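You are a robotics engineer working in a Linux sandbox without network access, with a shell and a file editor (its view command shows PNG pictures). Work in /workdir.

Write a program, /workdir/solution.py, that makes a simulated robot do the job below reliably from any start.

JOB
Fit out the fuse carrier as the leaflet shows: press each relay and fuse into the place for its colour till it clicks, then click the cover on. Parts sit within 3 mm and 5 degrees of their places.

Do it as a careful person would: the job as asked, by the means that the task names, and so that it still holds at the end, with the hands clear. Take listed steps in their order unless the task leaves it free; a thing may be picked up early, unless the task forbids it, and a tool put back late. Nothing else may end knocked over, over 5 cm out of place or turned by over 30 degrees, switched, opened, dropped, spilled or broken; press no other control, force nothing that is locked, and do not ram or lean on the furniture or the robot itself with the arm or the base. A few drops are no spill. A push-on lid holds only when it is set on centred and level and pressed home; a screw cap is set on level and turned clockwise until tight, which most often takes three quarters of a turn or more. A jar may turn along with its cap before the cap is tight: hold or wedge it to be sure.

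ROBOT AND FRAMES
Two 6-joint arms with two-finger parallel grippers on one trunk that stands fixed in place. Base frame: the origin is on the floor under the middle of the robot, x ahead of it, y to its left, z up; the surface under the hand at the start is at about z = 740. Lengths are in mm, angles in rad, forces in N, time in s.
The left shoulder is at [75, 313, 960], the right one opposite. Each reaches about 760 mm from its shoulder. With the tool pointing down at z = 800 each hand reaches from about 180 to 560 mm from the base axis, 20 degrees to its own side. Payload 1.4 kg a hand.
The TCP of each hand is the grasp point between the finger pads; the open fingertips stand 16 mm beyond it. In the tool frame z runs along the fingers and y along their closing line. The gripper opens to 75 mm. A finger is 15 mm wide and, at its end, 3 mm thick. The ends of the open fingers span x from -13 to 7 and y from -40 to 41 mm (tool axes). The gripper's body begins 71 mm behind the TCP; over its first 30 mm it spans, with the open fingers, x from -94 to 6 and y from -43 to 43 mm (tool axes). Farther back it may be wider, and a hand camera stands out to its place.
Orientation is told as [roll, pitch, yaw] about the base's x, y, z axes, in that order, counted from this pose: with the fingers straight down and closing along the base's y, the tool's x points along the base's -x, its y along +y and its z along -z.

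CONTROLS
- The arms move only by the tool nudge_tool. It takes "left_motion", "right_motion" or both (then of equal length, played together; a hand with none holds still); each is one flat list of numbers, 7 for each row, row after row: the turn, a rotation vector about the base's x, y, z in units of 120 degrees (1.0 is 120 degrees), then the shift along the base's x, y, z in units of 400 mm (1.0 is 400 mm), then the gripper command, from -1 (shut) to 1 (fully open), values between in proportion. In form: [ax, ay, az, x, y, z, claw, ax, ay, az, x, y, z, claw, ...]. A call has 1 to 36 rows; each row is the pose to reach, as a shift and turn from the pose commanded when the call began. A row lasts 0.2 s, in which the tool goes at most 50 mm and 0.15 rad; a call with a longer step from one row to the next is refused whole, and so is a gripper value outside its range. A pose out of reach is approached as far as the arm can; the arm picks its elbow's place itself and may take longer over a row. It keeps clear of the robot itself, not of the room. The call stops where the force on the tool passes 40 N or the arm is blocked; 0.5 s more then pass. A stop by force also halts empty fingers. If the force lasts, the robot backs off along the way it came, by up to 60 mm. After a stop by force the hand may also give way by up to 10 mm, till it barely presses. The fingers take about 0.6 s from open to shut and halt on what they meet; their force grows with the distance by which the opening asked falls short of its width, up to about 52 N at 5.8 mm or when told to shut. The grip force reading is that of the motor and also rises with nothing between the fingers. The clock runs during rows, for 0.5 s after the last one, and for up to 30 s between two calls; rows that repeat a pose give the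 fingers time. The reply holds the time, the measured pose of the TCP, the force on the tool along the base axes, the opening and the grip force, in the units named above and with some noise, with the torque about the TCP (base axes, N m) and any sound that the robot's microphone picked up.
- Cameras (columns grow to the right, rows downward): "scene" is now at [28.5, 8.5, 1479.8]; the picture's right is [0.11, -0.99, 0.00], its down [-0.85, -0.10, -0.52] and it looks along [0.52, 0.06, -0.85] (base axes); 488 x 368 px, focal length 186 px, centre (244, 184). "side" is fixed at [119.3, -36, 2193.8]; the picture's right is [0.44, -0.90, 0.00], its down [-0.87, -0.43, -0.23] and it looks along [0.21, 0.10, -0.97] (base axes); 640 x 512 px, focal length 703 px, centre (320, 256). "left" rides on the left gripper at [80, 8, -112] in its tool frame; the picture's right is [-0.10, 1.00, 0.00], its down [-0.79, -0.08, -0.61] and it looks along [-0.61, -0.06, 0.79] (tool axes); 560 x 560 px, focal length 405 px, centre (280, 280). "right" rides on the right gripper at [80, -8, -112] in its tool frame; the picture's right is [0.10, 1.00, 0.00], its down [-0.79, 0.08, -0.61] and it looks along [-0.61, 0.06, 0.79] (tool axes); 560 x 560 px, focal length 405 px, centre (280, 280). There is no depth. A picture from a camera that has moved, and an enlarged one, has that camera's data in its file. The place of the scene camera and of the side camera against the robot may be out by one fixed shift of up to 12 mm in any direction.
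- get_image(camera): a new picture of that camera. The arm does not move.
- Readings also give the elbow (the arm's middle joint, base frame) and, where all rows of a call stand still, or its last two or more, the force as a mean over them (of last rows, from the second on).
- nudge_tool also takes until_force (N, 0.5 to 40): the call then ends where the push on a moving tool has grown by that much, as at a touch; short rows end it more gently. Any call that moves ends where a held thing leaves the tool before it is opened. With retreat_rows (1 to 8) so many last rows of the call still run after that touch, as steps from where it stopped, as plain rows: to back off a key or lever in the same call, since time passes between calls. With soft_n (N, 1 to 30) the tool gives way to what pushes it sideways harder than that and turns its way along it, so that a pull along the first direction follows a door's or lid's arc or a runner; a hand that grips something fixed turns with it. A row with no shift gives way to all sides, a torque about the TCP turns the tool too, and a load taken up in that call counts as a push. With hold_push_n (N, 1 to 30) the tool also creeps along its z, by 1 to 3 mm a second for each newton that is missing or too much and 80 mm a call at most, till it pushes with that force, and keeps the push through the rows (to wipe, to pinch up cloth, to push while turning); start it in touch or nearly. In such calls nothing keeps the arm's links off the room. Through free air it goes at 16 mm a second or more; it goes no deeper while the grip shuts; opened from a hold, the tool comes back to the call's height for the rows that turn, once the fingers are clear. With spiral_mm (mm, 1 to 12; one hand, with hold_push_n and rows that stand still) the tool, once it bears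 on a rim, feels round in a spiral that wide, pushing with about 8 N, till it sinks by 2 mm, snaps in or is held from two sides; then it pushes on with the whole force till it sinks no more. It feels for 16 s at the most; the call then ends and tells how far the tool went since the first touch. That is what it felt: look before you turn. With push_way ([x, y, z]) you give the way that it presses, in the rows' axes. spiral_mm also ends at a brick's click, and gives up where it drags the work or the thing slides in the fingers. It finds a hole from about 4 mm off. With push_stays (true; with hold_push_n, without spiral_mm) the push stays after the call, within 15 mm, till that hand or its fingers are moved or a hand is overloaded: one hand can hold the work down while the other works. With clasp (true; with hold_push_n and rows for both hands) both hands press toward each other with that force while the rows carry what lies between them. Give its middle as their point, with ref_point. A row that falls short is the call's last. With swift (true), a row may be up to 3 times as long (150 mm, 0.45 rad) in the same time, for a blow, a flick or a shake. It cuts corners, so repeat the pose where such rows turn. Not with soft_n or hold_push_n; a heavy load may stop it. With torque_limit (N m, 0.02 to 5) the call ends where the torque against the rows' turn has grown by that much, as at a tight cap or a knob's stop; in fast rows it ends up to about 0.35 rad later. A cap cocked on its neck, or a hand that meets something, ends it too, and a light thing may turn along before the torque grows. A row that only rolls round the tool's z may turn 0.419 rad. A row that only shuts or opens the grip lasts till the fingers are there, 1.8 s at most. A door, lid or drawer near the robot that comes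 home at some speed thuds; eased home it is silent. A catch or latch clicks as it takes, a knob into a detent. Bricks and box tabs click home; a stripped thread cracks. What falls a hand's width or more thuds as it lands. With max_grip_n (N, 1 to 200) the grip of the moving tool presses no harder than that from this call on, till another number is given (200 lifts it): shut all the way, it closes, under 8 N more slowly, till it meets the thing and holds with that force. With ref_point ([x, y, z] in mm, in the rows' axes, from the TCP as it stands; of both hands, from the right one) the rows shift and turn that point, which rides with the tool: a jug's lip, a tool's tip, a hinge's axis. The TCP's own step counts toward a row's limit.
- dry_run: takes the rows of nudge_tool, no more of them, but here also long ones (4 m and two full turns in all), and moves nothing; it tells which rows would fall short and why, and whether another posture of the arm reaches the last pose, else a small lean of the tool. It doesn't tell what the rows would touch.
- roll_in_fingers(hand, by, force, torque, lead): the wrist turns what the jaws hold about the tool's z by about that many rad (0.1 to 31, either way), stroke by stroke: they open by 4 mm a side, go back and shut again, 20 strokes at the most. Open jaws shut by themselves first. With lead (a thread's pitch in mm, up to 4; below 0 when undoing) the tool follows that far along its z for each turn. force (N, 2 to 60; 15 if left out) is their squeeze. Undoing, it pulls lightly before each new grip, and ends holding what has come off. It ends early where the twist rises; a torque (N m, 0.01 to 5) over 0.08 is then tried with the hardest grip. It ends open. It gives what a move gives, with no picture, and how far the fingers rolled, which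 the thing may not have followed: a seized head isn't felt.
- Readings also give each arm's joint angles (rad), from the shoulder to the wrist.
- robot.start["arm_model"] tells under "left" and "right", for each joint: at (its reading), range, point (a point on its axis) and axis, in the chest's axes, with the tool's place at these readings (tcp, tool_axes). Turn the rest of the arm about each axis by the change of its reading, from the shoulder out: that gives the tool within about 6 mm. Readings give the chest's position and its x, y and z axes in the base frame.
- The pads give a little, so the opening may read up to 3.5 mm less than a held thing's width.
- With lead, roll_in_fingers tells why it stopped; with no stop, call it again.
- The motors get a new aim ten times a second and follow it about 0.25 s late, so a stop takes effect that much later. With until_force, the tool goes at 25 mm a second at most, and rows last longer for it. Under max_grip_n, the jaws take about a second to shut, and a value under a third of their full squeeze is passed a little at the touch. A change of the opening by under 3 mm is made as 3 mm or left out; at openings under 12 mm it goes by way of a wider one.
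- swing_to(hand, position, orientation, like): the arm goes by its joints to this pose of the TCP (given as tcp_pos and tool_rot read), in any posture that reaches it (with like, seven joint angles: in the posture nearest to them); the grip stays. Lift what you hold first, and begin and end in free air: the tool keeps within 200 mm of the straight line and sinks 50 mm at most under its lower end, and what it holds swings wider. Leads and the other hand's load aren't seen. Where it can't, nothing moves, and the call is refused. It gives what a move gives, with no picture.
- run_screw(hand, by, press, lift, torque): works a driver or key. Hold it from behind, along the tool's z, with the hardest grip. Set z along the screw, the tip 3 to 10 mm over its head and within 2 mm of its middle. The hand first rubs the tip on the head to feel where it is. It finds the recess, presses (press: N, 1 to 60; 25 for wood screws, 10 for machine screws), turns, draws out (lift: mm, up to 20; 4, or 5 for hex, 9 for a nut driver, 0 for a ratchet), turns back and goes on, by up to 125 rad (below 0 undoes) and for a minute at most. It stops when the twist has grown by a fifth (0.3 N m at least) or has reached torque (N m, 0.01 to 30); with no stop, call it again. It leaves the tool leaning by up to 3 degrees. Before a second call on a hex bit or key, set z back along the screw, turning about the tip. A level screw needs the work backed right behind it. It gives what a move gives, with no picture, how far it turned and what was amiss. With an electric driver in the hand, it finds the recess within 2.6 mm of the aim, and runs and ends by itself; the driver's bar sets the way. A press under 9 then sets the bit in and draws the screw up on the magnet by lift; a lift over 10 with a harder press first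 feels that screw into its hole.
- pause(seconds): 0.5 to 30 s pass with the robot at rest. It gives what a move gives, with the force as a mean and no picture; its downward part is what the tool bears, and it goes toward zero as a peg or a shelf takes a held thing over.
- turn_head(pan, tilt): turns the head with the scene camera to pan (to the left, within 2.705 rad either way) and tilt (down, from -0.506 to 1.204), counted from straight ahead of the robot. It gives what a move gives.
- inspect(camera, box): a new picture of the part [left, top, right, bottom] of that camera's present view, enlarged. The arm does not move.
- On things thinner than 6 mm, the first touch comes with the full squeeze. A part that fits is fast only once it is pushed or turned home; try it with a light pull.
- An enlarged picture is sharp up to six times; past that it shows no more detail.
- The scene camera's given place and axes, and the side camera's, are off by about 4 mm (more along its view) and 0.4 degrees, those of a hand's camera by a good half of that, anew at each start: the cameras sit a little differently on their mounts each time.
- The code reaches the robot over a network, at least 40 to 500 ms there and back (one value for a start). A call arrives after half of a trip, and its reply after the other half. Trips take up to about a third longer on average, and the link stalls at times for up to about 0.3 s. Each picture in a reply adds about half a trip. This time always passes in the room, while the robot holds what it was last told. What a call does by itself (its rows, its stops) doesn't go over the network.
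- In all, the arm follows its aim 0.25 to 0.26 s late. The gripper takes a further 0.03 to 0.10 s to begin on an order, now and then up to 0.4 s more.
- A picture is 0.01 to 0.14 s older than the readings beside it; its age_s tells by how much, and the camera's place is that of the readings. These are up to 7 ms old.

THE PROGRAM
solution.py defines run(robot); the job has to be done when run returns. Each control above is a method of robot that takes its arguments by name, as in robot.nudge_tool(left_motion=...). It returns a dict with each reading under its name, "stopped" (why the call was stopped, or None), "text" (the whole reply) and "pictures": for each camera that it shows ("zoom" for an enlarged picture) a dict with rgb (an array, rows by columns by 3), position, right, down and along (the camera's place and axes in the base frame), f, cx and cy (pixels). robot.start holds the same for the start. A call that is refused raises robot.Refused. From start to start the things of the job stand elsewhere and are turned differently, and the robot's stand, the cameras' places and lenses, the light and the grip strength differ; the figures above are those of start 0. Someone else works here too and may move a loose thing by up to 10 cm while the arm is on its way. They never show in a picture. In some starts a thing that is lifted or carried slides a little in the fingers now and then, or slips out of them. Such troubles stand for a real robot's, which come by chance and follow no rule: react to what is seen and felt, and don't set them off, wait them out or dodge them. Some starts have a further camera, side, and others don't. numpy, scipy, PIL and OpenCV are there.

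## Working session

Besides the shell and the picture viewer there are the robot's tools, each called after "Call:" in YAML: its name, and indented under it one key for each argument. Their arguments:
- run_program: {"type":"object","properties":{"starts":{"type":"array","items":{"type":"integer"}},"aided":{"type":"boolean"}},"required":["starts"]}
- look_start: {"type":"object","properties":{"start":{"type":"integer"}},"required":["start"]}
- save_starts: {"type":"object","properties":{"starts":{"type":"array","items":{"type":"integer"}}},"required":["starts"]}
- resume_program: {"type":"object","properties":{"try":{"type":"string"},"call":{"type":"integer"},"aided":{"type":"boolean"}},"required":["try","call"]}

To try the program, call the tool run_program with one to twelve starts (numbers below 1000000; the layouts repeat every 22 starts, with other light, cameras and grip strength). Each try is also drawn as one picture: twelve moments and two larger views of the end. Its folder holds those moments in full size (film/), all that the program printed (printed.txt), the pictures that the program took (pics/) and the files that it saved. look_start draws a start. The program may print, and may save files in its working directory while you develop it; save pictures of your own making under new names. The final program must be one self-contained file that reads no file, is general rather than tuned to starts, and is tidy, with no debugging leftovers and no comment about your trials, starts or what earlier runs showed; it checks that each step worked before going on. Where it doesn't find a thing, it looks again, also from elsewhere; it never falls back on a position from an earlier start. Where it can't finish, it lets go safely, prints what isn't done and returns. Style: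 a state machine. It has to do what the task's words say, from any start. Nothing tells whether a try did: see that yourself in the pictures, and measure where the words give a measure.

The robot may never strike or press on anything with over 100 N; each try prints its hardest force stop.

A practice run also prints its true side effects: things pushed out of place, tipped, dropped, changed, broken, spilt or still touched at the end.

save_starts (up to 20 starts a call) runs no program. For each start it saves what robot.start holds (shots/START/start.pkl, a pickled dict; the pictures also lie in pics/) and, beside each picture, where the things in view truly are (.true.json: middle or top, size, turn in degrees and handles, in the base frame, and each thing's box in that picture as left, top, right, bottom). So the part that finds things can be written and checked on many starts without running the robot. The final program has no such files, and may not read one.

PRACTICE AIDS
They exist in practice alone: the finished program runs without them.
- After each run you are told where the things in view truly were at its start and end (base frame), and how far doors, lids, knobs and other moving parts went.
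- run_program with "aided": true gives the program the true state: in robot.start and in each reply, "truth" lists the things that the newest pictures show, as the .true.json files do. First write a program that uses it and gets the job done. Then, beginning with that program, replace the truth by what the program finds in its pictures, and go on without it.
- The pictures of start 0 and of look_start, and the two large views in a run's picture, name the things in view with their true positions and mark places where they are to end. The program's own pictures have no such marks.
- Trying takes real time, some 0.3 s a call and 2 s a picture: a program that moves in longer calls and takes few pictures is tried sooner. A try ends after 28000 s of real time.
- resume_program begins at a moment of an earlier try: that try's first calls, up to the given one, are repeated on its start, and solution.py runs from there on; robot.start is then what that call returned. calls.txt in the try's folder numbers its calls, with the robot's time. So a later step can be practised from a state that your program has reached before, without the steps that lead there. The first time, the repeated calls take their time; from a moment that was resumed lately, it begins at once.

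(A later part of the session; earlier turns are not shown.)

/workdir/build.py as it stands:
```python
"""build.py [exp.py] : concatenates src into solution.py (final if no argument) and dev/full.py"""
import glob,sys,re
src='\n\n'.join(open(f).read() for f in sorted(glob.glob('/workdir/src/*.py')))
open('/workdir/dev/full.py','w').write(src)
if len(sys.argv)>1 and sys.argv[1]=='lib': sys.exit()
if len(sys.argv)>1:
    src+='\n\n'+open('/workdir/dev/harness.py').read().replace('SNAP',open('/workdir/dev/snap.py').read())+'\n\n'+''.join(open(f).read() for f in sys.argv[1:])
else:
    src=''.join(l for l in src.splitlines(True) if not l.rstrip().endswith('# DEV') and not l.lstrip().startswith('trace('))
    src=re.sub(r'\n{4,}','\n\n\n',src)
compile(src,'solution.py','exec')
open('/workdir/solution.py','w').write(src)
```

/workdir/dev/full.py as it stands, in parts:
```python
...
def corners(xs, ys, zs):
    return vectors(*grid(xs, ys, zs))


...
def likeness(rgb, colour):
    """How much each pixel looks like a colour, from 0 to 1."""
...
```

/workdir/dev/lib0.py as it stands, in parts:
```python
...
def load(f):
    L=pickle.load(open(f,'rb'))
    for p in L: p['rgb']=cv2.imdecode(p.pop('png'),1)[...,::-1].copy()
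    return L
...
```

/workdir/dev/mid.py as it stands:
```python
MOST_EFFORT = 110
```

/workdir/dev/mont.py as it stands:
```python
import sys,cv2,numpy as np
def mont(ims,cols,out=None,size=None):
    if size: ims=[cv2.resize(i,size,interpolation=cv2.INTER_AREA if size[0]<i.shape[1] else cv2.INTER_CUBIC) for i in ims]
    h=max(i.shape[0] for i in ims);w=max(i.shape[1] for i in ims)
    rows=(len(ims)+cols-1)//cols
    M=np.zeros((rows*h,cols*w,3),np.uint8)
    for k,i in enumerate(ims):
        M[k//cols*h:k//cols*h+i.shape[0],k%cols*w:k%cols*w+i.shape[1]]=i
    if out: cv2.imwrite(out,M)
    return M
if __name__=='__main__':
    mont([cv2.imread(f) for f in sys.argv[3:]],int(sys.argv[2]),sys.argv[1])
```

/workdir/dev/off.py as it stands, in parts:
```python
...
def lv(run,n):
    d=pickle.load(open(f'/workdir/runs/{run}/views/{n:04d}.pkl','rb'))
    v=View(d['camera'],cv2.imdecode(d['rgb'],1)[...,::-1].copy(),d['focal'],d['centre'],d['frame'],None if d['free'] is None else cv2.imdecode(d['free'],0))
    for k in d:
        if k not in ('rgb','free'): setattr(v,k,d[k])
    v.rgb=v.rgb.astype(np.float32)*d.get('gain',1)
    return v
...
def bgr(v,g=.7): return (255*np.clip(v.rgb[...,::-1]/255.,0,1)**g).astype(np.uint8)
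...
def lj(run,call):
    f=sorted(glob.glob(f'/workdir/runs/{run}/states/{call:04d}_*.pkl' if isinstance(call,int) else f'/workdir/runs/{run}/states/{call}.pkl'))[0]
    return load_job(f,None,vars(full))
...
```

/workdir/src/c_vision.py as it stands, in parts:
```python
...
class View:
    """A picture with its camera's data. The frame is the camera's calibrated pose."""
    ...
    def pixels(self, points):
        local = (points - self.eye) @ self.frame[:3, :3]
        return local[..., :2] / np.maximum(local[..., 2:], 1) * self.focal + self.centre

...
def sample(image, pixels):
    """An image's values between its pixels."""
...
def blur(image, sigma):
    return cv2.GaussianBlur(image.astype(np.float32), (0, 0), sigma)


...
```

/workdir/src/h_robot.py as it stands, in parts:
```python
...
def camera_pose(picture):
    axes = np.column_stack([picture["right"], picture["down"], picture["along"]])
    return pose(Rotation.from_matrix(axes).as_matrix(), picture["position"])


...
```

Call:
run_program:
  starts: [100,101,102,103,104,105,106,107,108,109,110]

```text
start 100: the program ran to its end; ended at 1818 s after 1091 calls; force stops 0; side effects: none; picture: runs/036_start100/film.png
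truly, at the start (base frame, mm): blade fuse middle [345.0, 168.0, 744.0], turned 1.0 degrees; blade fuse middle [327.0, 2.0, 744.0], turned 106.0 degrees; blade fuse middle [344.0, 88.0, 744.0], turned -56.0 degrees; blade fuse middle [389.0, -151.0, 744.0], turned 21.0 degrees; blade fuse middle [483.0, 339.0, 744.0], turned 36.0 degrees; blade fuse middle [582.0, 166.0, 744.0], turned -87.0 degrees; blade fuse middle [682.0, 315.0, 744.0], turned -73.0 degrees; blade fuse middle [396.0, 35.0, 744.0], turned -4.0 degrees; relay middle [549.0, -269.0, 752.0], turned 86.0 degrees; relay middle [441.0, -250.0, 756.0], turned -18.0 degrees; relay middle [607.0, -263.0, 752.0], turned -97.0 degrees; relay middle [507.0, -298.0, 752.0], turned 113.0 degrees; fuse cover middle [647.0, -456.0, 773.0], turned 16.0 degrees; relay rack middle [413.0, -384.0, 750.0], turned -95.0 degrees; fuse rack middle [499.0, 181.0, 750.0], turned -95.0 degrees
truly, at the end (base frame, mm): blade fuse middle [483.0, 10.0, 785.0], turned 85.0 degrees; blade fuse middle [464.0, -186.0, 785.0], turned -95.0 degrees; blade fuse middle [478.0, -46.0, 785.0], turned -95.0 degrees; blade fuse middle [475.0, -74.0, 785.0], turned 85.0 degrees; blade fuse middle [473.0, -102.0, 785.0], turned 85.0 degrees; blade fuse middle [470.0, -130.0, 785.0], turned 85.0 degrees; blade fuse middle [468.0, -158.0, 785.0], turned -95.0 degrees; blade fuse middle [480.0, -18.0, 785.0], turned -95.0 degrees; relay middle [524.0, -121.0, 789.0], turned 84.0 degrees; relay middle [529.0, -65.0, 789.0], turned 85.0 degrees; relay middle [534.0, -9.0, 789.0], turned -95.0 degrees; relay middle [519.0, -176.0, 789.0], turned -96.0 degrees; fuse cover middle [500.0, -90.0, 806.0], turned 85.0 degrees; relay rack middle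 [413.0, -384.0, 750.0], turned -95.0 degrees
Done: all relays and fuses and the cover are home.

start 101: the program ran to its end; ended at 1408 s after 975 calls; force stops 0; side effects: none; picture: runs/036_start101/film.png
truly, at the start (base frame, mm): blade fuse middle [224.0, 414.0, 744.0], turned 117.0 degrees; blade fuse middle [588.0, 303.0, 744.0], turned -70.0 degrees; blade fuse middle [581.0, 246.0, 744.0], turned 21.0 degrees; blade fuse middle [291.0, 248.0, 744.0], turned -110.0 degrees; blade fuse middle [377.0, 521.0, 744.0], turned 79.0 degrees; blade fuse middle [505.0, 358.0, 744.0], turned -113.0 degrees; blade fuse middle [244.0, 190.0, 744.0], turned 75.0 degrees; blade fuse middle [328.0, 53.0, 744.0], turned -89.0 degrees; relay middle [563.0, -177.0, 752.0], turned -88.0 degrees; relay middle [595.0, -261.0, 752.0], turned 172.0 degrees; relay middle [379.0, -224.0, 752.0], turned -35.0 degrees; relay middle [589.0, 174.0, 752.0], turned -123.0 degrees; fuse cover middle [708.0, -108.0, 773.0], turned -68.0 degrees; fuse rack middle [390.0, 389.0, 750.0], turned -76.0 degrees; relay rack middle [493.0, -173.0, 750.0], turned -76.0 degrees
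truly, at the end (base frame, mm): blade fuse middle [464.0, 86.0, 785.0], turned 104.0 degrees; blade fuse middle [478.0, 31.0, 785.0], turned 104.0 degrees; blade fuse middle [444.0, 167.0, 785.0], turned 104.0 degrees; blade fuse middle [451.0, 140.0, 785.0], turned 104.0 degrees; blade fuse middle [458.0, 113.0, 785.0], turned -76.0 degrees; blade fuse middle [431.0, 222.0, 785.0], turned -76.0 degrees; blade fuse middle [471.0, 58.0, 785.0], turned 104.0 degrees; blade fuse middle [437.0, 194.0, 785.0], turned 104.0 degrees; relay middle [512.0, 112.0, 789.0], turned 104.0 degrees; relay middle [499.0, 166.0, 789.0], turned 104.0 degrees; relay middle [485.0, 221.0, 789.0], turned 104.0 degrees; relay middle [526.0, 57.0, 789.0], turned 104.0 degrees; fuse cover middle [479.0, 133.0, 806.0], turned -76.0 degrees; fuse rack middle [390.0, 389.0, 750.0], turned -76.0 degrees
Done: all relays and fuses and the cover are home.

start 102: the program ran to its end; ended at 1819 s after 1098 calls; force stops 0; side effects: none; picture: runs/036_start102/film.png
truly, at the start (base frame, mm): blade fuse middle [554.0, 31.0, 744.0], turned -145.0 degrees; blade fuse middle [338.0, 9.0, 744.0], turned -41.0 degrees; blade fuse middle [610.0, -202.0, 744.0], turned 40.0 degrees; blade fuse middle [319.0, -117.0, 744.0], turned -154.0 degrees; blade fuse middle [677.0, 52.0, 744.0], turned -36.0 degrees; blade fuse middle [608.0, -24.0, 748.0], turned -11.0 degrees; blade fuse middle [426.0, 176.0, 744.0], turned 134.0 degrees; blade fuse middle [368.0, 86.0, 744.0], turned -78.0 degrees; relay middle [670.0, -389.0, 752.0], turned 174.0 degrees; relay middle [307.0, -401.0, 752.0], turned -6.0 degrees; relay middle [623.0, -537.0, 752.0], turned 61.0 degrees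; relay middle [300.0, -205.0, 752.0], turned -15.0 degrees; fuse cover middle [489.0, -456.0, 773.0], turned -98.0 degrees; relay rack middle [383.0, -420.0, 750.0], turned -101.0 degrees; fuse rack middle [531.0, 136.0, 750.0], turned -101.0 degrees
truly, at the end (base frame, mm): blade fuse middle [496.0, -37.0, 785.0], turned -101.0 degrees; blade fuse middle [490.0, -64.0, 785.0], turned 79.0 degrees; blade fuse middle [484.0, -92.0, 785.0], turned 79.0 degrees; blade fuse middle [478.0, -119.0, 785.0], turned -101.0 degrees; blade fuse middle [473.0, -147.0, 785.0], turned 79.0 degrees; blade fuse middle [468.0, -174.0, 785.0], turned 79.0 degrees; blade fuse middle [462.0, -202.0, 785.0], turned 79.0 degrees; blade fuse middle [457.0, -229.0, 785.0], turned 79.0 degrees; relay middle [522.0, -171.0, 789.0], turned 78.0 degrees; relay middle [533.0, -116.0, 789.0], turned 78.0 degrees; relay middle [545.0, -61.0, 789.0], turned 78.0 degrees; relay middle [511.0, -226.0, 789.0], turned 79.0 degrees; fuse cover middle [501.0, -138.0, 806.0], turned 79.0 degrees; relay rack middle [383.0, -420.0, 750.0], turned -101.0 degrees
Done: all relays and fuses and the cover are home.

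start 103: the program ran to its end; ended at 1907 s after 1309 calls; force stops 0; side effects: none; picture: runs/036_start103/film.png
truly, at the start (base frame, mm): blade fuse middle [299.0, 386.0, 744.0], turned -118.0 degrees; blade fuse middle [484.0, 339.0, 750.0], turned 99.0 degrees; blade fuse middle [309.0, 167.0, 744.0], turned -141.0 degrees; blade fuse middle [551.0, 374.0, 744.0], turned -145.0 degrees; blade fuse middle [332.0, 560.0, 744.0], turned 90.0 degrees; blade fuse middle [393.0, 334.0, 748.0], turned 99.0 degrees; blade fuse middle [545.0, 438.0, 744.0], turned -114.0 degrees; blade fuse middle [565.0, 279.0, 744.0], turned -11.0 degrees; relay middle [611.0, 129.0, 752.0], turned 46.0 degrees; relay middle [309.0, 104.0, 752.0], turned 65.0 degrees; relay middle [302.0, -105.0, 752.0], turned -75.0 degrees; relay middle [382.0, -17.0, 752.0], turned 36.0 degrees; fuse cover middle [687.0, -144.0, 773.0], turned 54.0 degrees; fuse rack middle [415.0, 440.0, 750.0], turned -81.0 degrees; relay rack middle [472.0, -128.0, 750.0], turned -81.0 degrees
truly, at the end (base frame, mm): blade fuse middle [442.0, 271.0, 785.0], turned 99.0 degrees; blade fuse middle [473.0, 77.0, 785.0], turned -81.0 degrees; blade fuse middle [451.0, 215.0, 785.0], turned -81.0 degrees; blade fuse middle [468.0, 105.0, 785.0], turned -81.0 degrees; blade fuse middle [460.0, 160.0, 785.0], turned -81.0 degrees; blade fuse middle [464.0, 132.0, 785.0], turned -81.0 degrees; blade fuse middle [455.0, 187.0, 785.0], turned 99.0 degrees; blade fuse middle [446.0, 243.0, 785.0], turned -81.0 degrees; relay middle [514.0, 155.0, 789.0], turned 99.0 degrees; relay middle [505.0, 210.0, 789.0], turned 99.0 degrees; relay middle [496.0, 265.0, 789.0], turned 100.0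 degrees; relay middle [523.0, 99.0, 789.0], turned -80.0 degrees; fuse cover middle [483.0, 178.0, 806.0], turned 99.0 degrees; fuse rack middle [415.0, 440.0, 750.0], turned -81.0 degrees
Done: all relays and fuses and the cover are home.

start 104: the program ran to its end; ended at 1701 s after 1117 calls; force stops 2, the hardest at 56 N; side effects: none; picture: runs/036_start104/film.png
truly, at the start (base frame, mm): blade fuse middle [666.0, 364.0, 744.0], turned -20.0 degrees; blade fuse middle [367.0, 202.0, 744.0], turned -162.0 degrees; blade fuse middle [453.0, 49.0, 744.0], turned -127.0 degrees; blade fuse middle [384.0, -41.0, 744.0], turned -176.0 degrees; blade fuse middle [633.0, -43.0, 747.0], turned -1.0 degrees; blade fuse middle [334.0, 61.0, 744.0], turned -25.0 degrees; blade fuse middle [522.0, 187.0, 749.0], turned 89.0 degrees; blade fuse middle [674.0, 39.0, 744.0], turned -129.0 degrees; relay middle [579.0, -388.0, 758.0], turned 2.0 degrees; relay middle [406.0, -114.0, 752.0], turned -144.0 degrees; relay middle [403.0, -334.0, 752.0], turned -72.0 degrees; relay middle [425.0, 151.0, 752.0], turned -173.0 degrees; fuse cover middle [760.0, -352.0, 773.0], turned 74.0 degrees; fuse rack middle [525.0, 296.0, 750.0], turned -91.0 degrees; relay rack middle [553.0, -268.0, 750.0], turned -59.0 degrees
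truly, at the end (base frame, mm): blade fuse middle [518.0, -16.0, 785.0], turned -91.0 degrees; blade fuse middle [520.0, 96.0, 785.0], turned -91.0 degrees; blade fuse middle [519.0, 68.0, 785.0], turned 89.0 degrees; blade fuse middle [519.0, 40.0, 785.0], turned -91.0 degrees; blade fuse middle [518.0, 12.0, 785.0], turned -91.0 degrees; blade fuse middle [520.0, 124.0, 785.0], turned -91.0 degrees; blade fuse middle [517.0, -44.0, 785.0], turned 89.0 degrees; blade fuse middle [516.0, -72.0, 785.0], turned 89.0 degrees; relay middle [571.0, -3.0, 789.0], turned 89.0 degrees; relay middle [572.0, 53.0, 789.0], turned 88.0 degrees; relay middle [573.0, 109.0, 789.0], turned 88.0 degrees; relay middle [569.0, -59.0, 789.0], turned 90.0 degrees; fuse cover middle [544.0, 26.0, 806.0], turned 89.0 degrees
Done: all relays and fuses and the cover are home.

start 105: the program ran to its end; ended at 1862 s after 1114 calls; force stops 0; side effects: none; picture: runs/036_start105/film.png
truly, at the start (base frame, mm): blade fuse middle [512.0, 273.0, 744.0], turned 91.0 degrees; blade fuse middle [546.0, 32.0, 750.0], turned -120.0 degrees; blade fuse middle [381.0, -93.0, 744.0], turned 73.0 degrees; blade fuse middle [403.0, 8.0, 744.0], turned -132.0 degrees; blade fuse middle [305.0, 59.0, 744.0], turned 72.0 degrees; blade fuse middle [656.0, 19.0, 744.0], turned 176.0 degrees; blade fuse middle [353.0, 38.0, 744.0], turned 79.0 degrees; blade fuse middle [628.0, -45.0, 744.0], turned -71.0 degrees; relay middle [541.0, -209.0, 755.0], turned 177.0 degrees; relay middle [256.0, -264.0, 752.0], turned -132.0 degrees; relay middle [325.0, -554.0, 752.0], turned 32.0 degrees; relay middle [331.0, -177.0, 752.0], turned -60.0 degrees; fuse cover middle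 [497.0, -493.0, 773.0], turned 72.0 degrees; relay rack middle [351.0, -388.0, 750.0], turned -102.0 degrees; fuse rack middle [506.0, 161.0, 750.0], turned -102.0 degrees
truly, at the end (base frame, mm): blade fuse middle [469.0, -7.0, 785.0], turned 78.0 degrees; blade fuse middle [463.0, -34.0, 785.0], turned 78.0 degrees; blade fuse middle [457.0, -61.0, 785.0], turned 78.0 degrees; blade fuse middle [433.0, -171.0, 785.0], turned 78.0 degrees; blade fuse middle [445.0, -116.0, 785.0], turned 78.0 degrees; blade fuse middle [439.0, -143.0, 785.0], turned -102.0 degrees; blade fuse middle [451.0, -89.0, 785.0], turned 78.0 degrees; blade fuse middle [428.0, -198.0, 785.0], turned -102.0 degrees; relay middle [517.0, -31.0, 789.0], turned 78.0 degrees; relay middle [506.0, -86.0, 789.0], turned 78.0 degrees; relay middle [494.0, -141.0, 789.0], turned 78.0 degrees; relay middle [482.0, -196.0, 789.0], turned -102.0 degrees; fuse cover middle [473.0, -108.0, 806.0], turned -102.0 degrees; relay rack middle [351.0, -388.0, 750.0], turned -102.0 degrees
Done: all relays and fuses and the cover are home.

start 106: the program ran to its end; ended at 1752 s after 992 calls; force stops 0; side effects: none; picture: runs/036_start106/film.png
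truly, at the start (base frame, mm): blade fuse middle [340.0, 30.0, 744.0], turned -117.0 degrees; blade fuse middle [563.0, 288.0, 744.0], turned 162.0 degrees; blade fuse middle [616.0, 203.0, 744.0], turned -139.0 degrees; blade fuse middle [424.0, 35.0, 748.0], turned -179.0 degrees; blade fuse middle [463.0, 161.0, 744.0], turned 25.0 degrees; blade fuse middle [592.0, 364.0, 744.0], turned -127.0 degrees; blade fuse middle [331.0, 247.0, 744.0], turned -136.0 degrees; blade fuse middle [637.0, 58.0, 744.0], turned -120.0 degrees; relay middle [345.0, -41.0, 752.0], turned 84.0 degrees; relay middle [372.0, -412.0, 752.0], turned -7.0 degrees; relay middle [351.0, -217.0, 752.0], turned 57.0 degrees; relay middle [352.0, 90.0, 752.0], turned 73.0 degrees; fuse cover middle [680.0, -366.0, 773.0], turned 104.0 degrees; relay rack middle [452.0, -313.0, 750.0], turned -89.0 degrees; fuse rack middle [475.0, 258.0, 750.0], turned -89.0 degrees
truly, at the end (base frame, mm): blade fuse middle [478.0, 86.0, 785.0], turned 91.0 degrees; blade fuse middle [478.0, 58.0, 785.0], turned 91.0 degrees; blade fuse middle [479.0, 30.0, 785.0], turned -89.0 degrees; blade fuse middle [481.0, -82.0, 785.0], turned -89.0 degrees; blade fuse middle [480.0, -26.0, 785.0], turned -89.0 degrees; blade fuse middle [481.0, -54.0, 785.0], turned -89.0 degrees; blade fuse middle [479.0, 2.0, 785.0], turned 91.0 degrees; blade fuse middle [482.0, -110.0, 785.0], turned 91.0 degrees; relay middle [533.0, -39.0, 789.0], turned -89.0 degrees; relay middle [532.0, 17.0, 789.0], turned 92.0 degrees; relay middle [531.0, 73.0, 789.0], turned 91.0 degrees; relay middle [534.0, -95.0, 789.0], turned 91.0 degrees; fuse cover middle [505.0, -12.0, 806.0], turned 91.0 degrees; relay rack middle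 [452.0, -313.0, 750.0], turned -89.0 degrees
Done: all relays and fuses and the cover are home.

start 107: the program ran to its end; ended at 1404 s after 945 calls; force stops 0; side effects: none; picture: runs/036_start107/film.png
truly, at the start (base frame, mm): blade fuse middle [256.0, 165.0, 744.0], turned -134.0 degrees; blade fuse middle [252.0, 341.0, 744.0], turned -142.0 degrees; blade fuse middle [616.0, 218.0, 744.0], turned 11.0 degrees; blade fuse middle [529.0, 297.0, 750.0], turned 34.0 degrees; blade fuse middle [593.0, 307.0, 744.0], turned -24.0 degrees; blade fuse middle [587.0, 443.0, 744.0], turned -126.0 degrees; blade fuse middle [321.0, 307.0, 744.0], turned 114.0 degrees; blade fuse middle [474.0, 565.0, 744.0], turned -47.0 degrees; relay middle [322.0, 184.0, 752.0], turned 29.0 degrees; relay middle [344.0, -299.0, 752.0], turned 98.0 degrees; relay middle [248.0, -134.0, 752.0], turned 128.0 degrees; relay middle [437.0, -335.0, 752.0], turned 156.0 degrees; fuse cover middle [690.0, -245.0, 773.0], turned -173.0 degrees; relay rack middle [455.0, -165.0, 750.0], turned -84.0 degrees; fuse rack middle [426.0, 406.0, 750.0], turned -84.0 degrees
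truly, at the end (base frame, mm): blade fuse middle [444.0, 235.0, 785.0], turned 96.0 degrees; blade fuse middle [466.0, 40.0, 785.0], turned -84.0 degrees; blade fuse middle [450.0, 179.0, 785.0], turned -84.0 degrees; blade fuse middle [463.0, 68.0, 785.0], turned 96.0 degrees; blade fuse middle [457.0, 123.0, 785.0], turned -84.0 degrees; blade fuse middle [460.0, 95.0, 785.0], turned -84.0 degrees; blade fuse middle [454.0, 151.0, 785.0], turned 96.0 degrees; blade fuse middle [447.0, 207.0, 785.0], turned -84.0 degrees; relay middle [511.0, 115.0, 789.0], turned -83.0 degrees; relay middle [505.0, 171.0, 789.0], turned 97.0 degrees; relay middle [498.0, 227.0, 789.0], turned 97.0 degrees; relay middle [517.0, 60.0, 789.0], turned 96.0 degrees; fuse cover middle [481.0, 140.0, 806.0], turned -83.0 degrees; fuse rack middle [426.0, 406.0, 750.0], turned -84.0 degrees
Done: all relays and fuses and the cover are home.

start 108: the program ran to its end; ended at 1638 s after 1119 calls; force stops 0; side effects: none; picture: runs/036_start108/film.png
truly, at the start (base frame, mm): blade fuse middle [572.0, 214.0, 750.0], turned 10.0 degrees; blade fuse middle [632.0, 157.0, 744.0], turned -53.0 degrees; blade fuse middle [327.0, 36.0, 744.0], turned -165.0 degrees; blade fuse middle [280.0, 266.0, 744.0], turned 130.0 degrees; blade fuse middle [609.0, 300.0, 744.0], turned 91.0 degrees; blade fuse middle [392.0, -40.0, 744.0], turned 58.0 degrees; blade fuse middle [576.0, 282.0, 744.0], turned 170.0 degrees; blade fuse middle [578.0, 371.0, 744.0], turned 58.0 degrees; relay middle [613.0, -396.0, 752.0], turned 37.0 degrees; relay middle [651.0, 25.0, 752.0], turned -73.0 degrees; relay middle [342.0, -362.0, 752.0], turned 89.0 degrees; relay middle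 [367.0, -197.0, 752.0], turned -82.0 degrees; fuse cover middle [724.0, -266.0, 773.0], turned 101.0 degrees; fuse rack middle [454.0, 321.0, 750.0], turned -80.0 degrees; relay rack middle [523.0, -246.0, 750.0], turned -80.0 degrees; leaflet middle [791.0, 174.0, 873.0], turned -80.0 degrees
truly, at the end (base frame, mm): blade fuse middle [510.0, 14.0, 785.0], turned -80.0 degrees; blade fuse middle [489.0, 125.0, 785.0], turned -80.0 degrees; blade fuse middle [494.0, 97.0, 785.0], turned 100.0 degrees; blade fuse middle [499.0, 69.0, 785.0], turned -80.0 degrees; blade fuse middle [505.0, 42.0, 785.0], turned 100.0 degrees; blade fuse middle [484.0, 152.0, 785.0], turned 100.0 degrees; blade fuse middle [514.0, -13.0, 785.0], turned -80.0 degrees; blade fuse middle [520.0, -41.0, 785.0], turned -80.0 degrees; relay middle [559.0, 38.0, 789.0], turned 101.0 degrees; relay middle [549.0, 93.0, 789.0], turned -79.0 degrees; relay middle [539.0, 148.0, 789.0], turned 101.0 degrees; relay middle [569.0, -17.0, 789.0], turned 101.0 degrees; fuse cover middle [527.0, 60.0, 806.0], turned 101.0 degrees
Done: all relays and fuses and the cover are home.

start 109: the program ran to its end; ended at 1310 s after 979 calls; force stops 0; side effects: none; picture: runs/036_start109/film.png
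truly, at the start (base frame, mm): blade fuse middle [387.0, 204.0, 744.0], turned -6.0 degrees; blade fuse middle [664.0, 344.0, 744.0], turned -29.0 degrees; blade fuse middle [611.0, 364.0, 744.0], turned -81.0 degrees; blade fuse middle [463.0, 140.0, 744.0], turned -64.0 degrees; blade fuse middle [423.0, -10.0, 744.0], turned -145.0 degrees; blade fuse middle [344.0, -10.0, 744.0], turned 161.0 degrees; blade fuse middle [563.0, 131.0, 749.0], turned 82.0 degrees; blade fuse middle [508.0, 156.0, 744.0], turned -109.0 degrees; relay middle [393.0, -201.0, 752.0], turned -158.0 degrees; relay middle [329.0, -91.0, 752.0], turned -155.0 degrees; relay middle [219.0, -287.0, 752.0], turned 134.0 degrees; relay middle [396.0, -91.0, 752.0], turned -47.0 degrees; fuse cover middle [728.0, -408.0, 773.0], turned -79.0 degrees; relay rack middle [433.0, -315.0, 750.0], turned -99.0 degrees; fuse rack middle [553.0, 244.0, 750.0], turned -99.0 degrees
truly, at the end (base frame, mm): blade fuse middle [505.0, -65.0, 785.0], turned 81.0 degrees; blade fuse middle [522.0, 46.0, 785.0], turned 81.0 degrees; blade fuse middle [518.0, 18.0, 785.0], turned 81.0 degrees; blade fuse middle [501.0, -92.0, 785.0], turned 81.0 degrees; blade fuse middle [509.0, -37.0, 785.0], turned 81.0 degrees; blade fuse middle [526.0, 74.0, 785.0], turned -99.0 degrees; blade fuse middle [514.0, -9.0, 785.0], turned 81.0 degrees; blade fuse middle [497.0, -120.0, 785.0], turned 81.0 degrees; relay middle [560.0, -59.0, 789.0], turned -99.0 degrees; relay middle [568.0, -3.0, 789.0], turned 81.0 degrees; relay middle [576.0, 52.0, 789.0], turned 80.0 degrees; relay middle [551.0, -114.0, 789.0], turned 81.0 degrees; fuse cover middle [537.0, -27.0, 806.0], turned -98.0 degrees
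Done: all relays and fuses and the cover are home.

start 110: the program ran to its end; ended at 373 s after 494 calls; force stops 0; side effects: none; picture: runs/036_start110/film.png
truly, at the start (base frame, mm): blade fuse middle [445.0, 295.0, 751.0], turned 104.0 degrees; blade fuse middle [477.0, 526.0, 744.0], turned 159.0 degrees; blade fuse middle [332.0, 5.0, 744.0], turned 164.0 degrees; blade fuse middle [349.0, 92.0, 744.0], turned -167.0 degrees; blade fuse middle [269.0, 159.0, 744.0], turned -129.0 degrees; blade fuse middle [545.0, 375.0, 744.0], turned -118.0 degrees; blade fuse middle [594.0, 163.0, 744.0], turned 179.0 degrees; blade fuse middle [502.0, 310.0, 750.0], turned 17.0 degrees; relay middle [464.0, -360.0, 752.0], turned 56.0 degrees; relay middle [549.0, -68.0, 752.0], turned 77.0 degrees; relay middle [381.0, -81.0, 752.0], turned -24.0 degrees; relay middle [617.0, 99.0, 752.0], turned 123.0 degrees; fuse cover middle [733.0, -187.0, 773.0], turned 15.0 degrees; fuse rack middle [380.0, 396.0, 750.0], turned -76.0 degrees; relay rack middle [487.0, -164.0, 750.0], turned -76.0 degrees
truly, at the end (base frame, mm): blade fuse middle [445.0, 295.0, 751.0], turned 104.0 degrees; blade fuse middle [477.0, 526.0, 744.0], turned 159.0 degrees; blade fuse middle [332.0, 5.0, 744.0], turned 164.0 degrees; blade fuse middle [349.0, 92.0, 744.0], turned -167.0 degrees; blade fuse middle [269.0, 159.0, 744.0], turned -129.0 degrees; blade fuse middle [545.0, 375.0, 744.0], turned -118.0 degrees; blade fuse middle [594.0, 163.0, 744.0], turned 179.0 degrees; blade fuse middle [502.0, 310.0, 750.0], turned 17.0 degrees; relay middle [464.0, -360.0, 752.0], turned 56.0 degrees; relay middle [549.0, -68.0, 752.0], turned 77.0 degrees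; relay middle [381.0, -81.0, 752.0], turned -24.0 degrees; relay middle [617.0, 99.0, 752.0], turned 123.0 degrees; fuse cover middle [733.0, -187.0, 773.0], turned 15.0 degrees; fuse rack middle [380.0, 396.0, 750.0], turned -76.0 degrees
Not done: all relays and fuses, cover. Last trouble: the leaflet can't be read.
```

```bash
cd /workdir; ls runs/036_start110 runs/036_start110/pics | head -30; ls runs/036_start110/pics | wc -l; sed -n 95,125p runs/036_start110/calls.txt | cut -c1-140; grep -n -i -E "stop" runs/036_start104/calls.txt | cut -c1-250 | head
```

```text
runs/036_start110:
calls.txt
film
film.png
pics
printed.txt
solution.py

runs/036_start110/pics:
000_left.json
000_left.png
000_right.json
000_right.png
000_scene.json
000_scene.png
000_side.json
000_side.png
008_scene.json
008_scene.png
009_scene.json
009_scene.png
010_zoom.json
010_zoom.png
011_zoom.json
011_zoom.png
012_zoom.json
012_zoom.png
013_scene.json
013_scene.png
014_zoom.json
784
95 189.8 s nudge_tool
96 190.6 s swing_to
97 190.7 s get_image
98 197.6 s nudge_tool
99 198.4 s swing_to
100 198.5 s get_image
101 205.5 s nudge_tool
102 206.3 s swing_to
103 206.4 s inspect
104 208.1 s turn_head
105 209.2 s pause
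106 209.3 s get_image
107 209.4 s inspect
108 209.8 s get_image
109 209.9 s inspect
110 210.1 s inspect
111 210.3 s inspect
112 210.5 s inspect
113 210.7 s inspect
114 210.8 s inspect
115 211.0 s inspect
116 211.2 s inspect
117 211.4 s inspect
118 211.5 s inspect
119 211.7 s inspect
120 211.9 s inspect
121 220.1 s turn_head
122 221.2 s pause
123 221.2 s get_image
124 221.4 s inspect
125 221.7 s get_image
```

View /workdir/runs/036_start110/film.png

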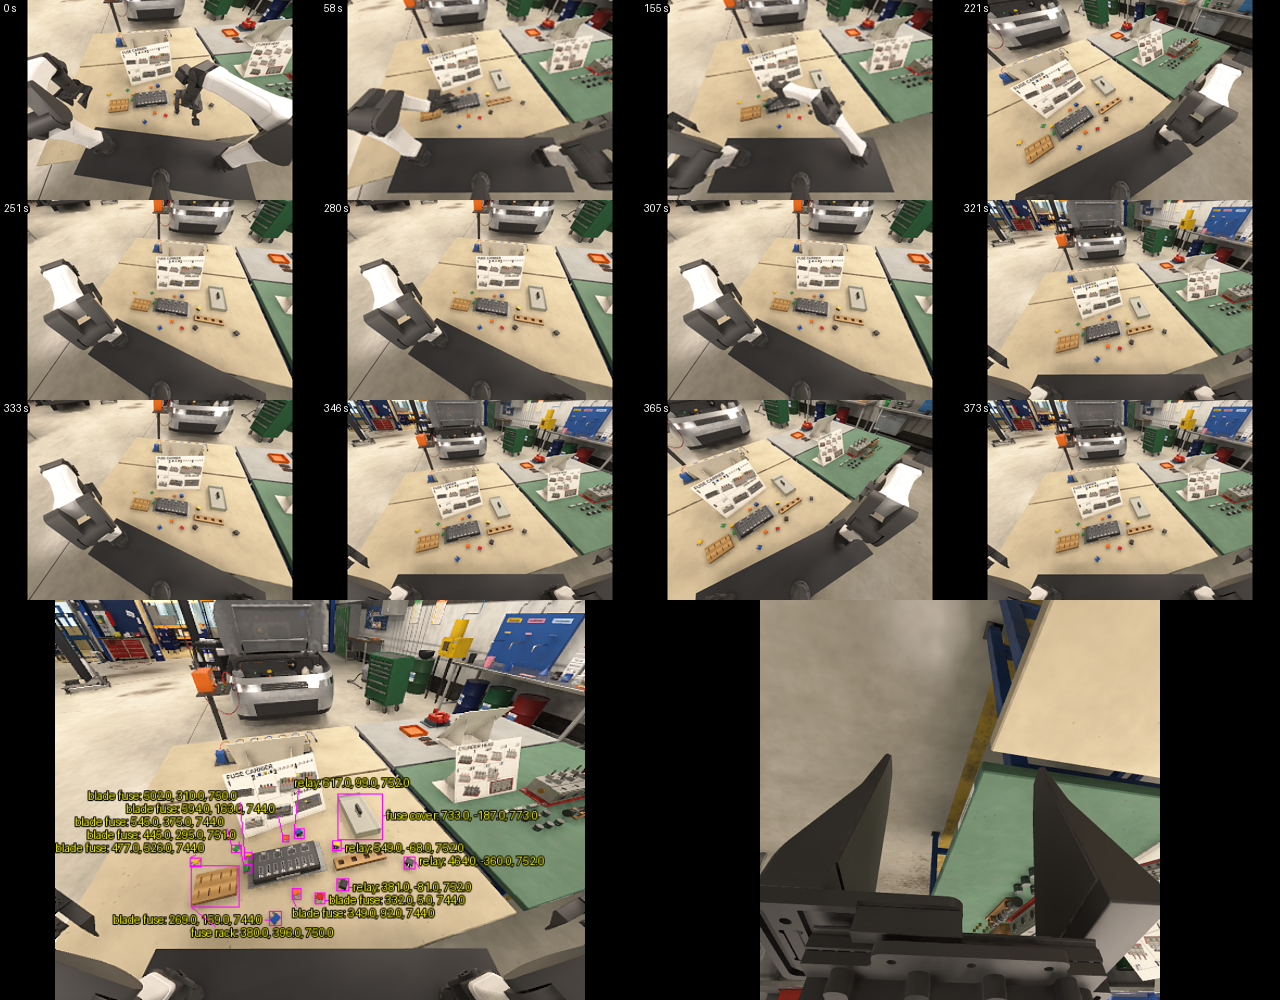

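```bash
cd /workdir && cp solution.py /tmp/final_036.py && python build.py dev/mid.py; awk 'NF>4' runs/036_start104/calls.txt | head -5 | cut -c1-200
```

```text
(no output)
```

Call:
run_program:
  starts: [110,104]
  aided: true

```text
start 110: the program ran to its end; ended at 300 s after 324 calls; force stops 0; side effects: none; picture: runs/037_start110/film.png
truly, at the start (base frame, mm): blade fuse middle [445.0, 295.0, 751.0], turned 104.0 degrees; blade fuse middle [477.0, 526.0, 744.0], turned 159.0 degrees; blade fuse middle [332.0, 5.0, 744.0], turned 164.0 degrees; blade fuse middle [349.0, 92.0, 744.0], turned -167.0 degrees; blade fuse middle [269.0, 159.0, 744.0], turned -129.0 degrees; blade fuse middle [545.0, 375.0, 744.0], turned -118.0 degrees; blade fuse middle [594.0, 163.0, 744.0], turned 179.0 degrees; blade fuse middle [502.0, 310.0, 750.0], turned 17.0 degrees; relay middle [464.0, -360.0, 752.0], turned 56.0 degrees; relay middle [549.0, -68.0, 752.0], turned 77.0 degrees; relay middle [381.0, -81.0, 752.0], turned -24.0 degrees; relay middle [617.0, 99.0, 752.0], turned 123.0 degrees; fuse cover middle [733.0, -187.0, 773.0], turned 15.0 degrees; fuse rack middle [380.0, 396.0, 750.0], turned -76.0 degrees; relay rack middle [487.0, -164.0, 750.0], turned -76.0 degrees
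truly, at the end (base frame, mm): blade fuse middle [445.0, 295.0, 751.0], turned 104.0 degrees; blade fuse middle [477.0, 526.0, 744.0], turned 159.0 degrees; blade fuse middle [332.0, 5.0, 744.0], turned 164.0 degrees; blade fuse middle [349.0, 92.0, 744.0], turned -167.0 degrees; blade fuse middle [269.0, 159.0, 744.0], turned -129.0 degrees; blade fuse middle [545.0, 375.0, 744.0], turned -118.0 degrees; blade fuse middle [594.0, 163.0, 744.0], turned 179.0 degrees; blade fuse middle [502.0, 310.0, 750.0], turned 17.0 degrees; relay middle [464.0, -360.0, 752.0], turned 56.0 degrees; relay middle [549.0, -68.0, 752.0], turned 77.0 degrees; relay middle [381.0, -81.0, 752.0], turned -24.0 degrees; relay middle [617.0, 99.0, 752.0], turned 123.0 degrees; fuse cover middle [733.0, -187.0, 773.0], turned 15.0 degrees; fuse rack middle [380.0, 396.0, 750.0], turned -76.0 degrees
Not done: all relays and fuses, cover. Last trouble: the leaflet can't be read.

start 104: the program ran to its end; ended at 1663 s after 1096 calls; force stops 0; side effects: none; picture: runs/037_start104/film.png
truly, at the start (base frame, mm): blade fuse middle [666.0, 364.0, 744.0], turned -20.0 degrees; blade fuse middle [367.0, 202.0, 744.0], turned -162.0 degrees; blade fuse middle [453.0, 49.0, 744.0], turned -127.0 degrees; blade fuse middle [384.0, -41.0, 744.0], turned -176.0 degrees; blade fuse middle [633.0, -43.0, 747.0], turned -1.0 degrees; blade fuse middle [334.0, 61.0, 744.0], turned -25.0 degrees; blade fuse middle [522.0, 187.0, 749.0], turned 89.0 degrees; blade fuse middle [674.0, 39.0, 744.0], turned -129.0 degrees; relay middle [579.0, -388.0, 758.0], turned 2.0 degrees; relay middle [406.0, -114.0, 752.0], turned -144.0 degrees; relay middle [403.0, -334.0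, 752.0], turned -72.0 degrees; relay middle [425.0, 151.0, 752.0], turned -173.0 degrees; fuse cover middle [760.0, -352.0, 773.0], turned 74.0 degrees; fuse rack middle [525.0, 296.0, 750.0], turned -91.0 degrees; relay rack middle [553.0, -268.0, 750.0], turned -59.0 degrees
truly, at the end (base frame, mm): blade fuse middle [518.0, -16.0, 785.0], turned -91.0 degrees; blade fuse middle [520.0, 96.0, 785.0], turned -91.0 degrees; blade fuse middle [519.0, 68.0, 785.0], turned 89.0 degrees; blade fuse middle [519.0, 40.0, 785.0], turned 89.0 degrees; blade fuse middle [518.0, 12.0, 785.0], turned 89.0 degrees; blade fuse middle [521.0, 124.0, 785.0], turned -91.0 degrees; blade fuse middle [517.0, -44.0, 785.0], turned 89.0 degrees; blade fuse middle [516.0, -72.0, 785.0], turned -91.0 degrees; relay middle [571.0, -3.0, 789.0], turned -92.0 degrees; relay middle [572.0, 53.0, 789.0], turned 89.0 degrees; relay middle [573.0, 109.0, 789.0], turned 89.0 degrees; relay middle [569.0, -59.0, 789.0], turned 89.0 degrees; fuse cover middle [544.0, 26.0, 806.0], turned 89.0 degrees
Done: all relays and fuses and the cover are home.
```

```bash
cd /workdir/dev && ./s 037 | cut -c1-400; grep -E "found|  no |leaflet" ../runs/037_start110/log.txt | head -24 | cut -c1-110; cat > y4.py <<'E'
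from off import *
run='037_start110'
f=sorted(glob.glob(f'/workdir/runs/{run}/states/*'))[0]
job=lj(run,f.split('/')[-1][:-4]); print(job.rig.balance)
v=lv(run,4); print(v.rgb.shape)
m=likeness(blur(v.rgb,1),'paper')
im=np.vstack([bgr(v,1),cv2.cvtColor((m*255).astype(np.uint8),cv2.COLOR_GRAY2BGR)])
cv2.imwrite('/tmp/a.png',cv2.resize(im,None,fx=.6,fy=.6,interpolation=cv2.INTER_AREA))
E
python y4.py
```

```text
037_start104  F5@117:aDaD K3@290:agHs......pc F7@799:ag[c810 the fingers are 0 mm apart, so they don't hold the]aDagPagHs.pcV cover@1069:ags.pc$ 1270s
037_start110 [c120 the leaflet can't be read][c137 =][c154 =][c171 =][c188 =][c205 =][c222 =][c239 =][c256 =][c273 =][c290 =][c307 =][c324 =] None@324:$ 265s
c24 v5 13s   no leaflet paper [ 838.81 -184.48 870.15] 132.99 0.10 0.88 1.00
c24 v5 14s   found fuse rack wood [376.52 394.17 750. ] 162.44 0.81 0.98 1.00
c24 v5 14s   found relay rack wood [ 485.77 -165.75 750. ] 87.59 0.84 0.76 1.00
c24 v5 14s   no cover dark [1071.8 439.21 795.6 ] 154.66 0.35 0.26 1.00
c24 v5 14s   no cover dark [717.93 241.21 795.6 ] 189.09 0.39 0.21 1.00
c24 v5 15s   no cover dark [502.35 -21.01 795.6 ] -93.43 0.22 0.05 0.67
c24 v5 15s   no cover dark [ 765.06 -197.62 795.6 ] 163.68 0.32 0.02 1.00
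c24 v5 15s   no cover dark [769.05 164.67 795.6 ] 152.52 0.42 0.04 1.00
c24 v5 15s   no cover dark [ 618.42 -440.93 795.6 ] 90.85 0.13 0.01 1.00
c24 v5 16s   found fuse red [335.63 1.9 744.5 ] 69.28 0.72 0.91 1.00
c24 v5 16s   no fuse orange [597.41 161.58 744.5 ] 17.95 0.79 0.33 1.00
c24 v5 17s   no fuse orange [352. 91.44 744.5 ] 13.37 0.70 0.35 1.00
c24 v5 19s   no fuse orange [ 494.02 -241.23 779.04] 2.20 0.40 0.47 1.00
c24 v5 22s   no fuse orange [ 480.4 -188.5 778.91] 3.66 0.45 0.44 1.00
c24 v5 24s   no fuse orange [ 467.17 -136.01 778.22] 3.96 0.48 0.40 1.00
c24 v5 26s   no fuse orange [453.9 -82.27 776.81] 3.16 0.47 0.39 1.00
c24 v5 29s   found fuse yellow [504.51 310.09 747.62] 38.09 0.75 0.63 1.00
c24 v5 29s   no fuse yellow [478.29 520.79 744.5 ] 10.03 0.72 0.33 1.00
c24 v5 30s   found fuse green [538.43 368.18 744.5 ] 60.20 0.78 0.83 1.00
c24 v5 32s   found fuse green [442.71 298.35 748.24] 68.46 0.79 0.90 1.00
c24 v5 33s   found fuse blue [262.39 151.58 744.5 ] 64.04 0.73 0.87 1.00
c24 v5 33s   found fuse blue [634.26 104.4 744.5 ] 57.96 0.65 0.86 1.00
c24 v5 34s   found relay black [376.56 -88.21 752. ] 82.38 0.75 0.74 1.00
c24 v5 34s   found relay black [ 468.53 -365.38 752. ] 65.86 0.80 0.54 1.00
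{'scene': array([0.71, 0.77, 0.84]), 'right': array([0.94, 1.02, 1.1 ]), 'left': array([0.94, 1.  , 1.05]), 'side': array([1., 1., 1.])}
(368, 488, 3)
```

View /tmp/a.png

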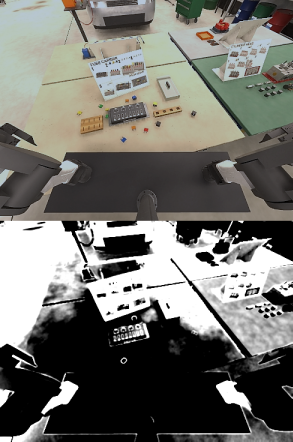

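```bash
cd /workdir/dev && sed -i 's/lv(run,4)/lv(run,5)/; s/fx=.6,fy=.6/fx=.85,fy=.85/' y4.py && python y4.py; cat > y5.py <<'E'
import glob,cv2,numpy as np,json
from off import *
out=[]
for d in sorted(glob.glob('/workdir/shots/*'),key=lambda s:int(s.split('/')[-1]))+sorted(glob.glob('/workdir/runs/036*')):
    f=glob.glob(d+'/pics/*0_scene.png')+glob.glob(d+'/pics/*scene.png'); f=sorted(f)[0]
    im=cv2.imread(f)[...,::-1]; j=json.load(open(f[:-4]+'.json'))
    v=View('scene',im.astype(np.float32),j['f'],np.array([j['cx'],j['cy']]),camera_pose(j))
    c=sample(v.rgb,v.pixels(corners(np.arange(350,700,12),np.arange(-400,450,12),740)))
    lit=c[c.sum(1)>np.percentile(c.sum(1),50)]
    out.append(f"{d.split('/')[-1].replace('036_start','')}:{np.median(lit,0).astype(int)}")
print(' '.join(out))
E
python y5.py
```

```text
{'scene': array([0.71, 0.77, 0.84]), 'right': array([0.94, 1.02, 1.1 ]), 'left': array([0.94, 1.  , 1.05]), 'side': array([1., 1., 1.])}
(752, 1632, 3)
0:[155 145 124] 1:[178 163 128] 2:[177 164 138] 3:[187 169 142] 4:[172 160 135] 5:[193 163 127] 6:[146 132 103] 7:[171 152 117] 8:[155 141 114] 9:[211 194 159] 10:[182 162 132] 11:[149 141 117] 12:[195 172 144] 13:[140 128 122] 14:[184 167 128] 15:[174 165 148] 16:[173 157 133] 17:[166 162 133] 18:[167 158 133] 19:[163 153 129] 20:[175 164 136] 21:[146 135 105] 22:[140 128 100] 23:[155 138 109] 24:[173 167 146] 25:[184 180 156] 26:[170 155 127] 27:[159 148 121] 28:[212 200 166] 29:[163 147 117] 30:[177 157 124] 31:[192 170 140] 32:[132 125 104] 33:[164 157 136] 34:[173 152 117] 35:[201 183 148] 36:[139 125 111] 37:[183 173 156] 38:[165 149 119] 39:[166 153 119] 100:[211 195 162] 101:[192 175 153] 102:[166 149 122] 103:[179 164 148] 104:[167 162 140] 105:[153 144 122] 106:[187 169 139] 107:[193 185 158] 108:[173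 176 160] 109:[175 159 132] 110:[254 221 174]
```

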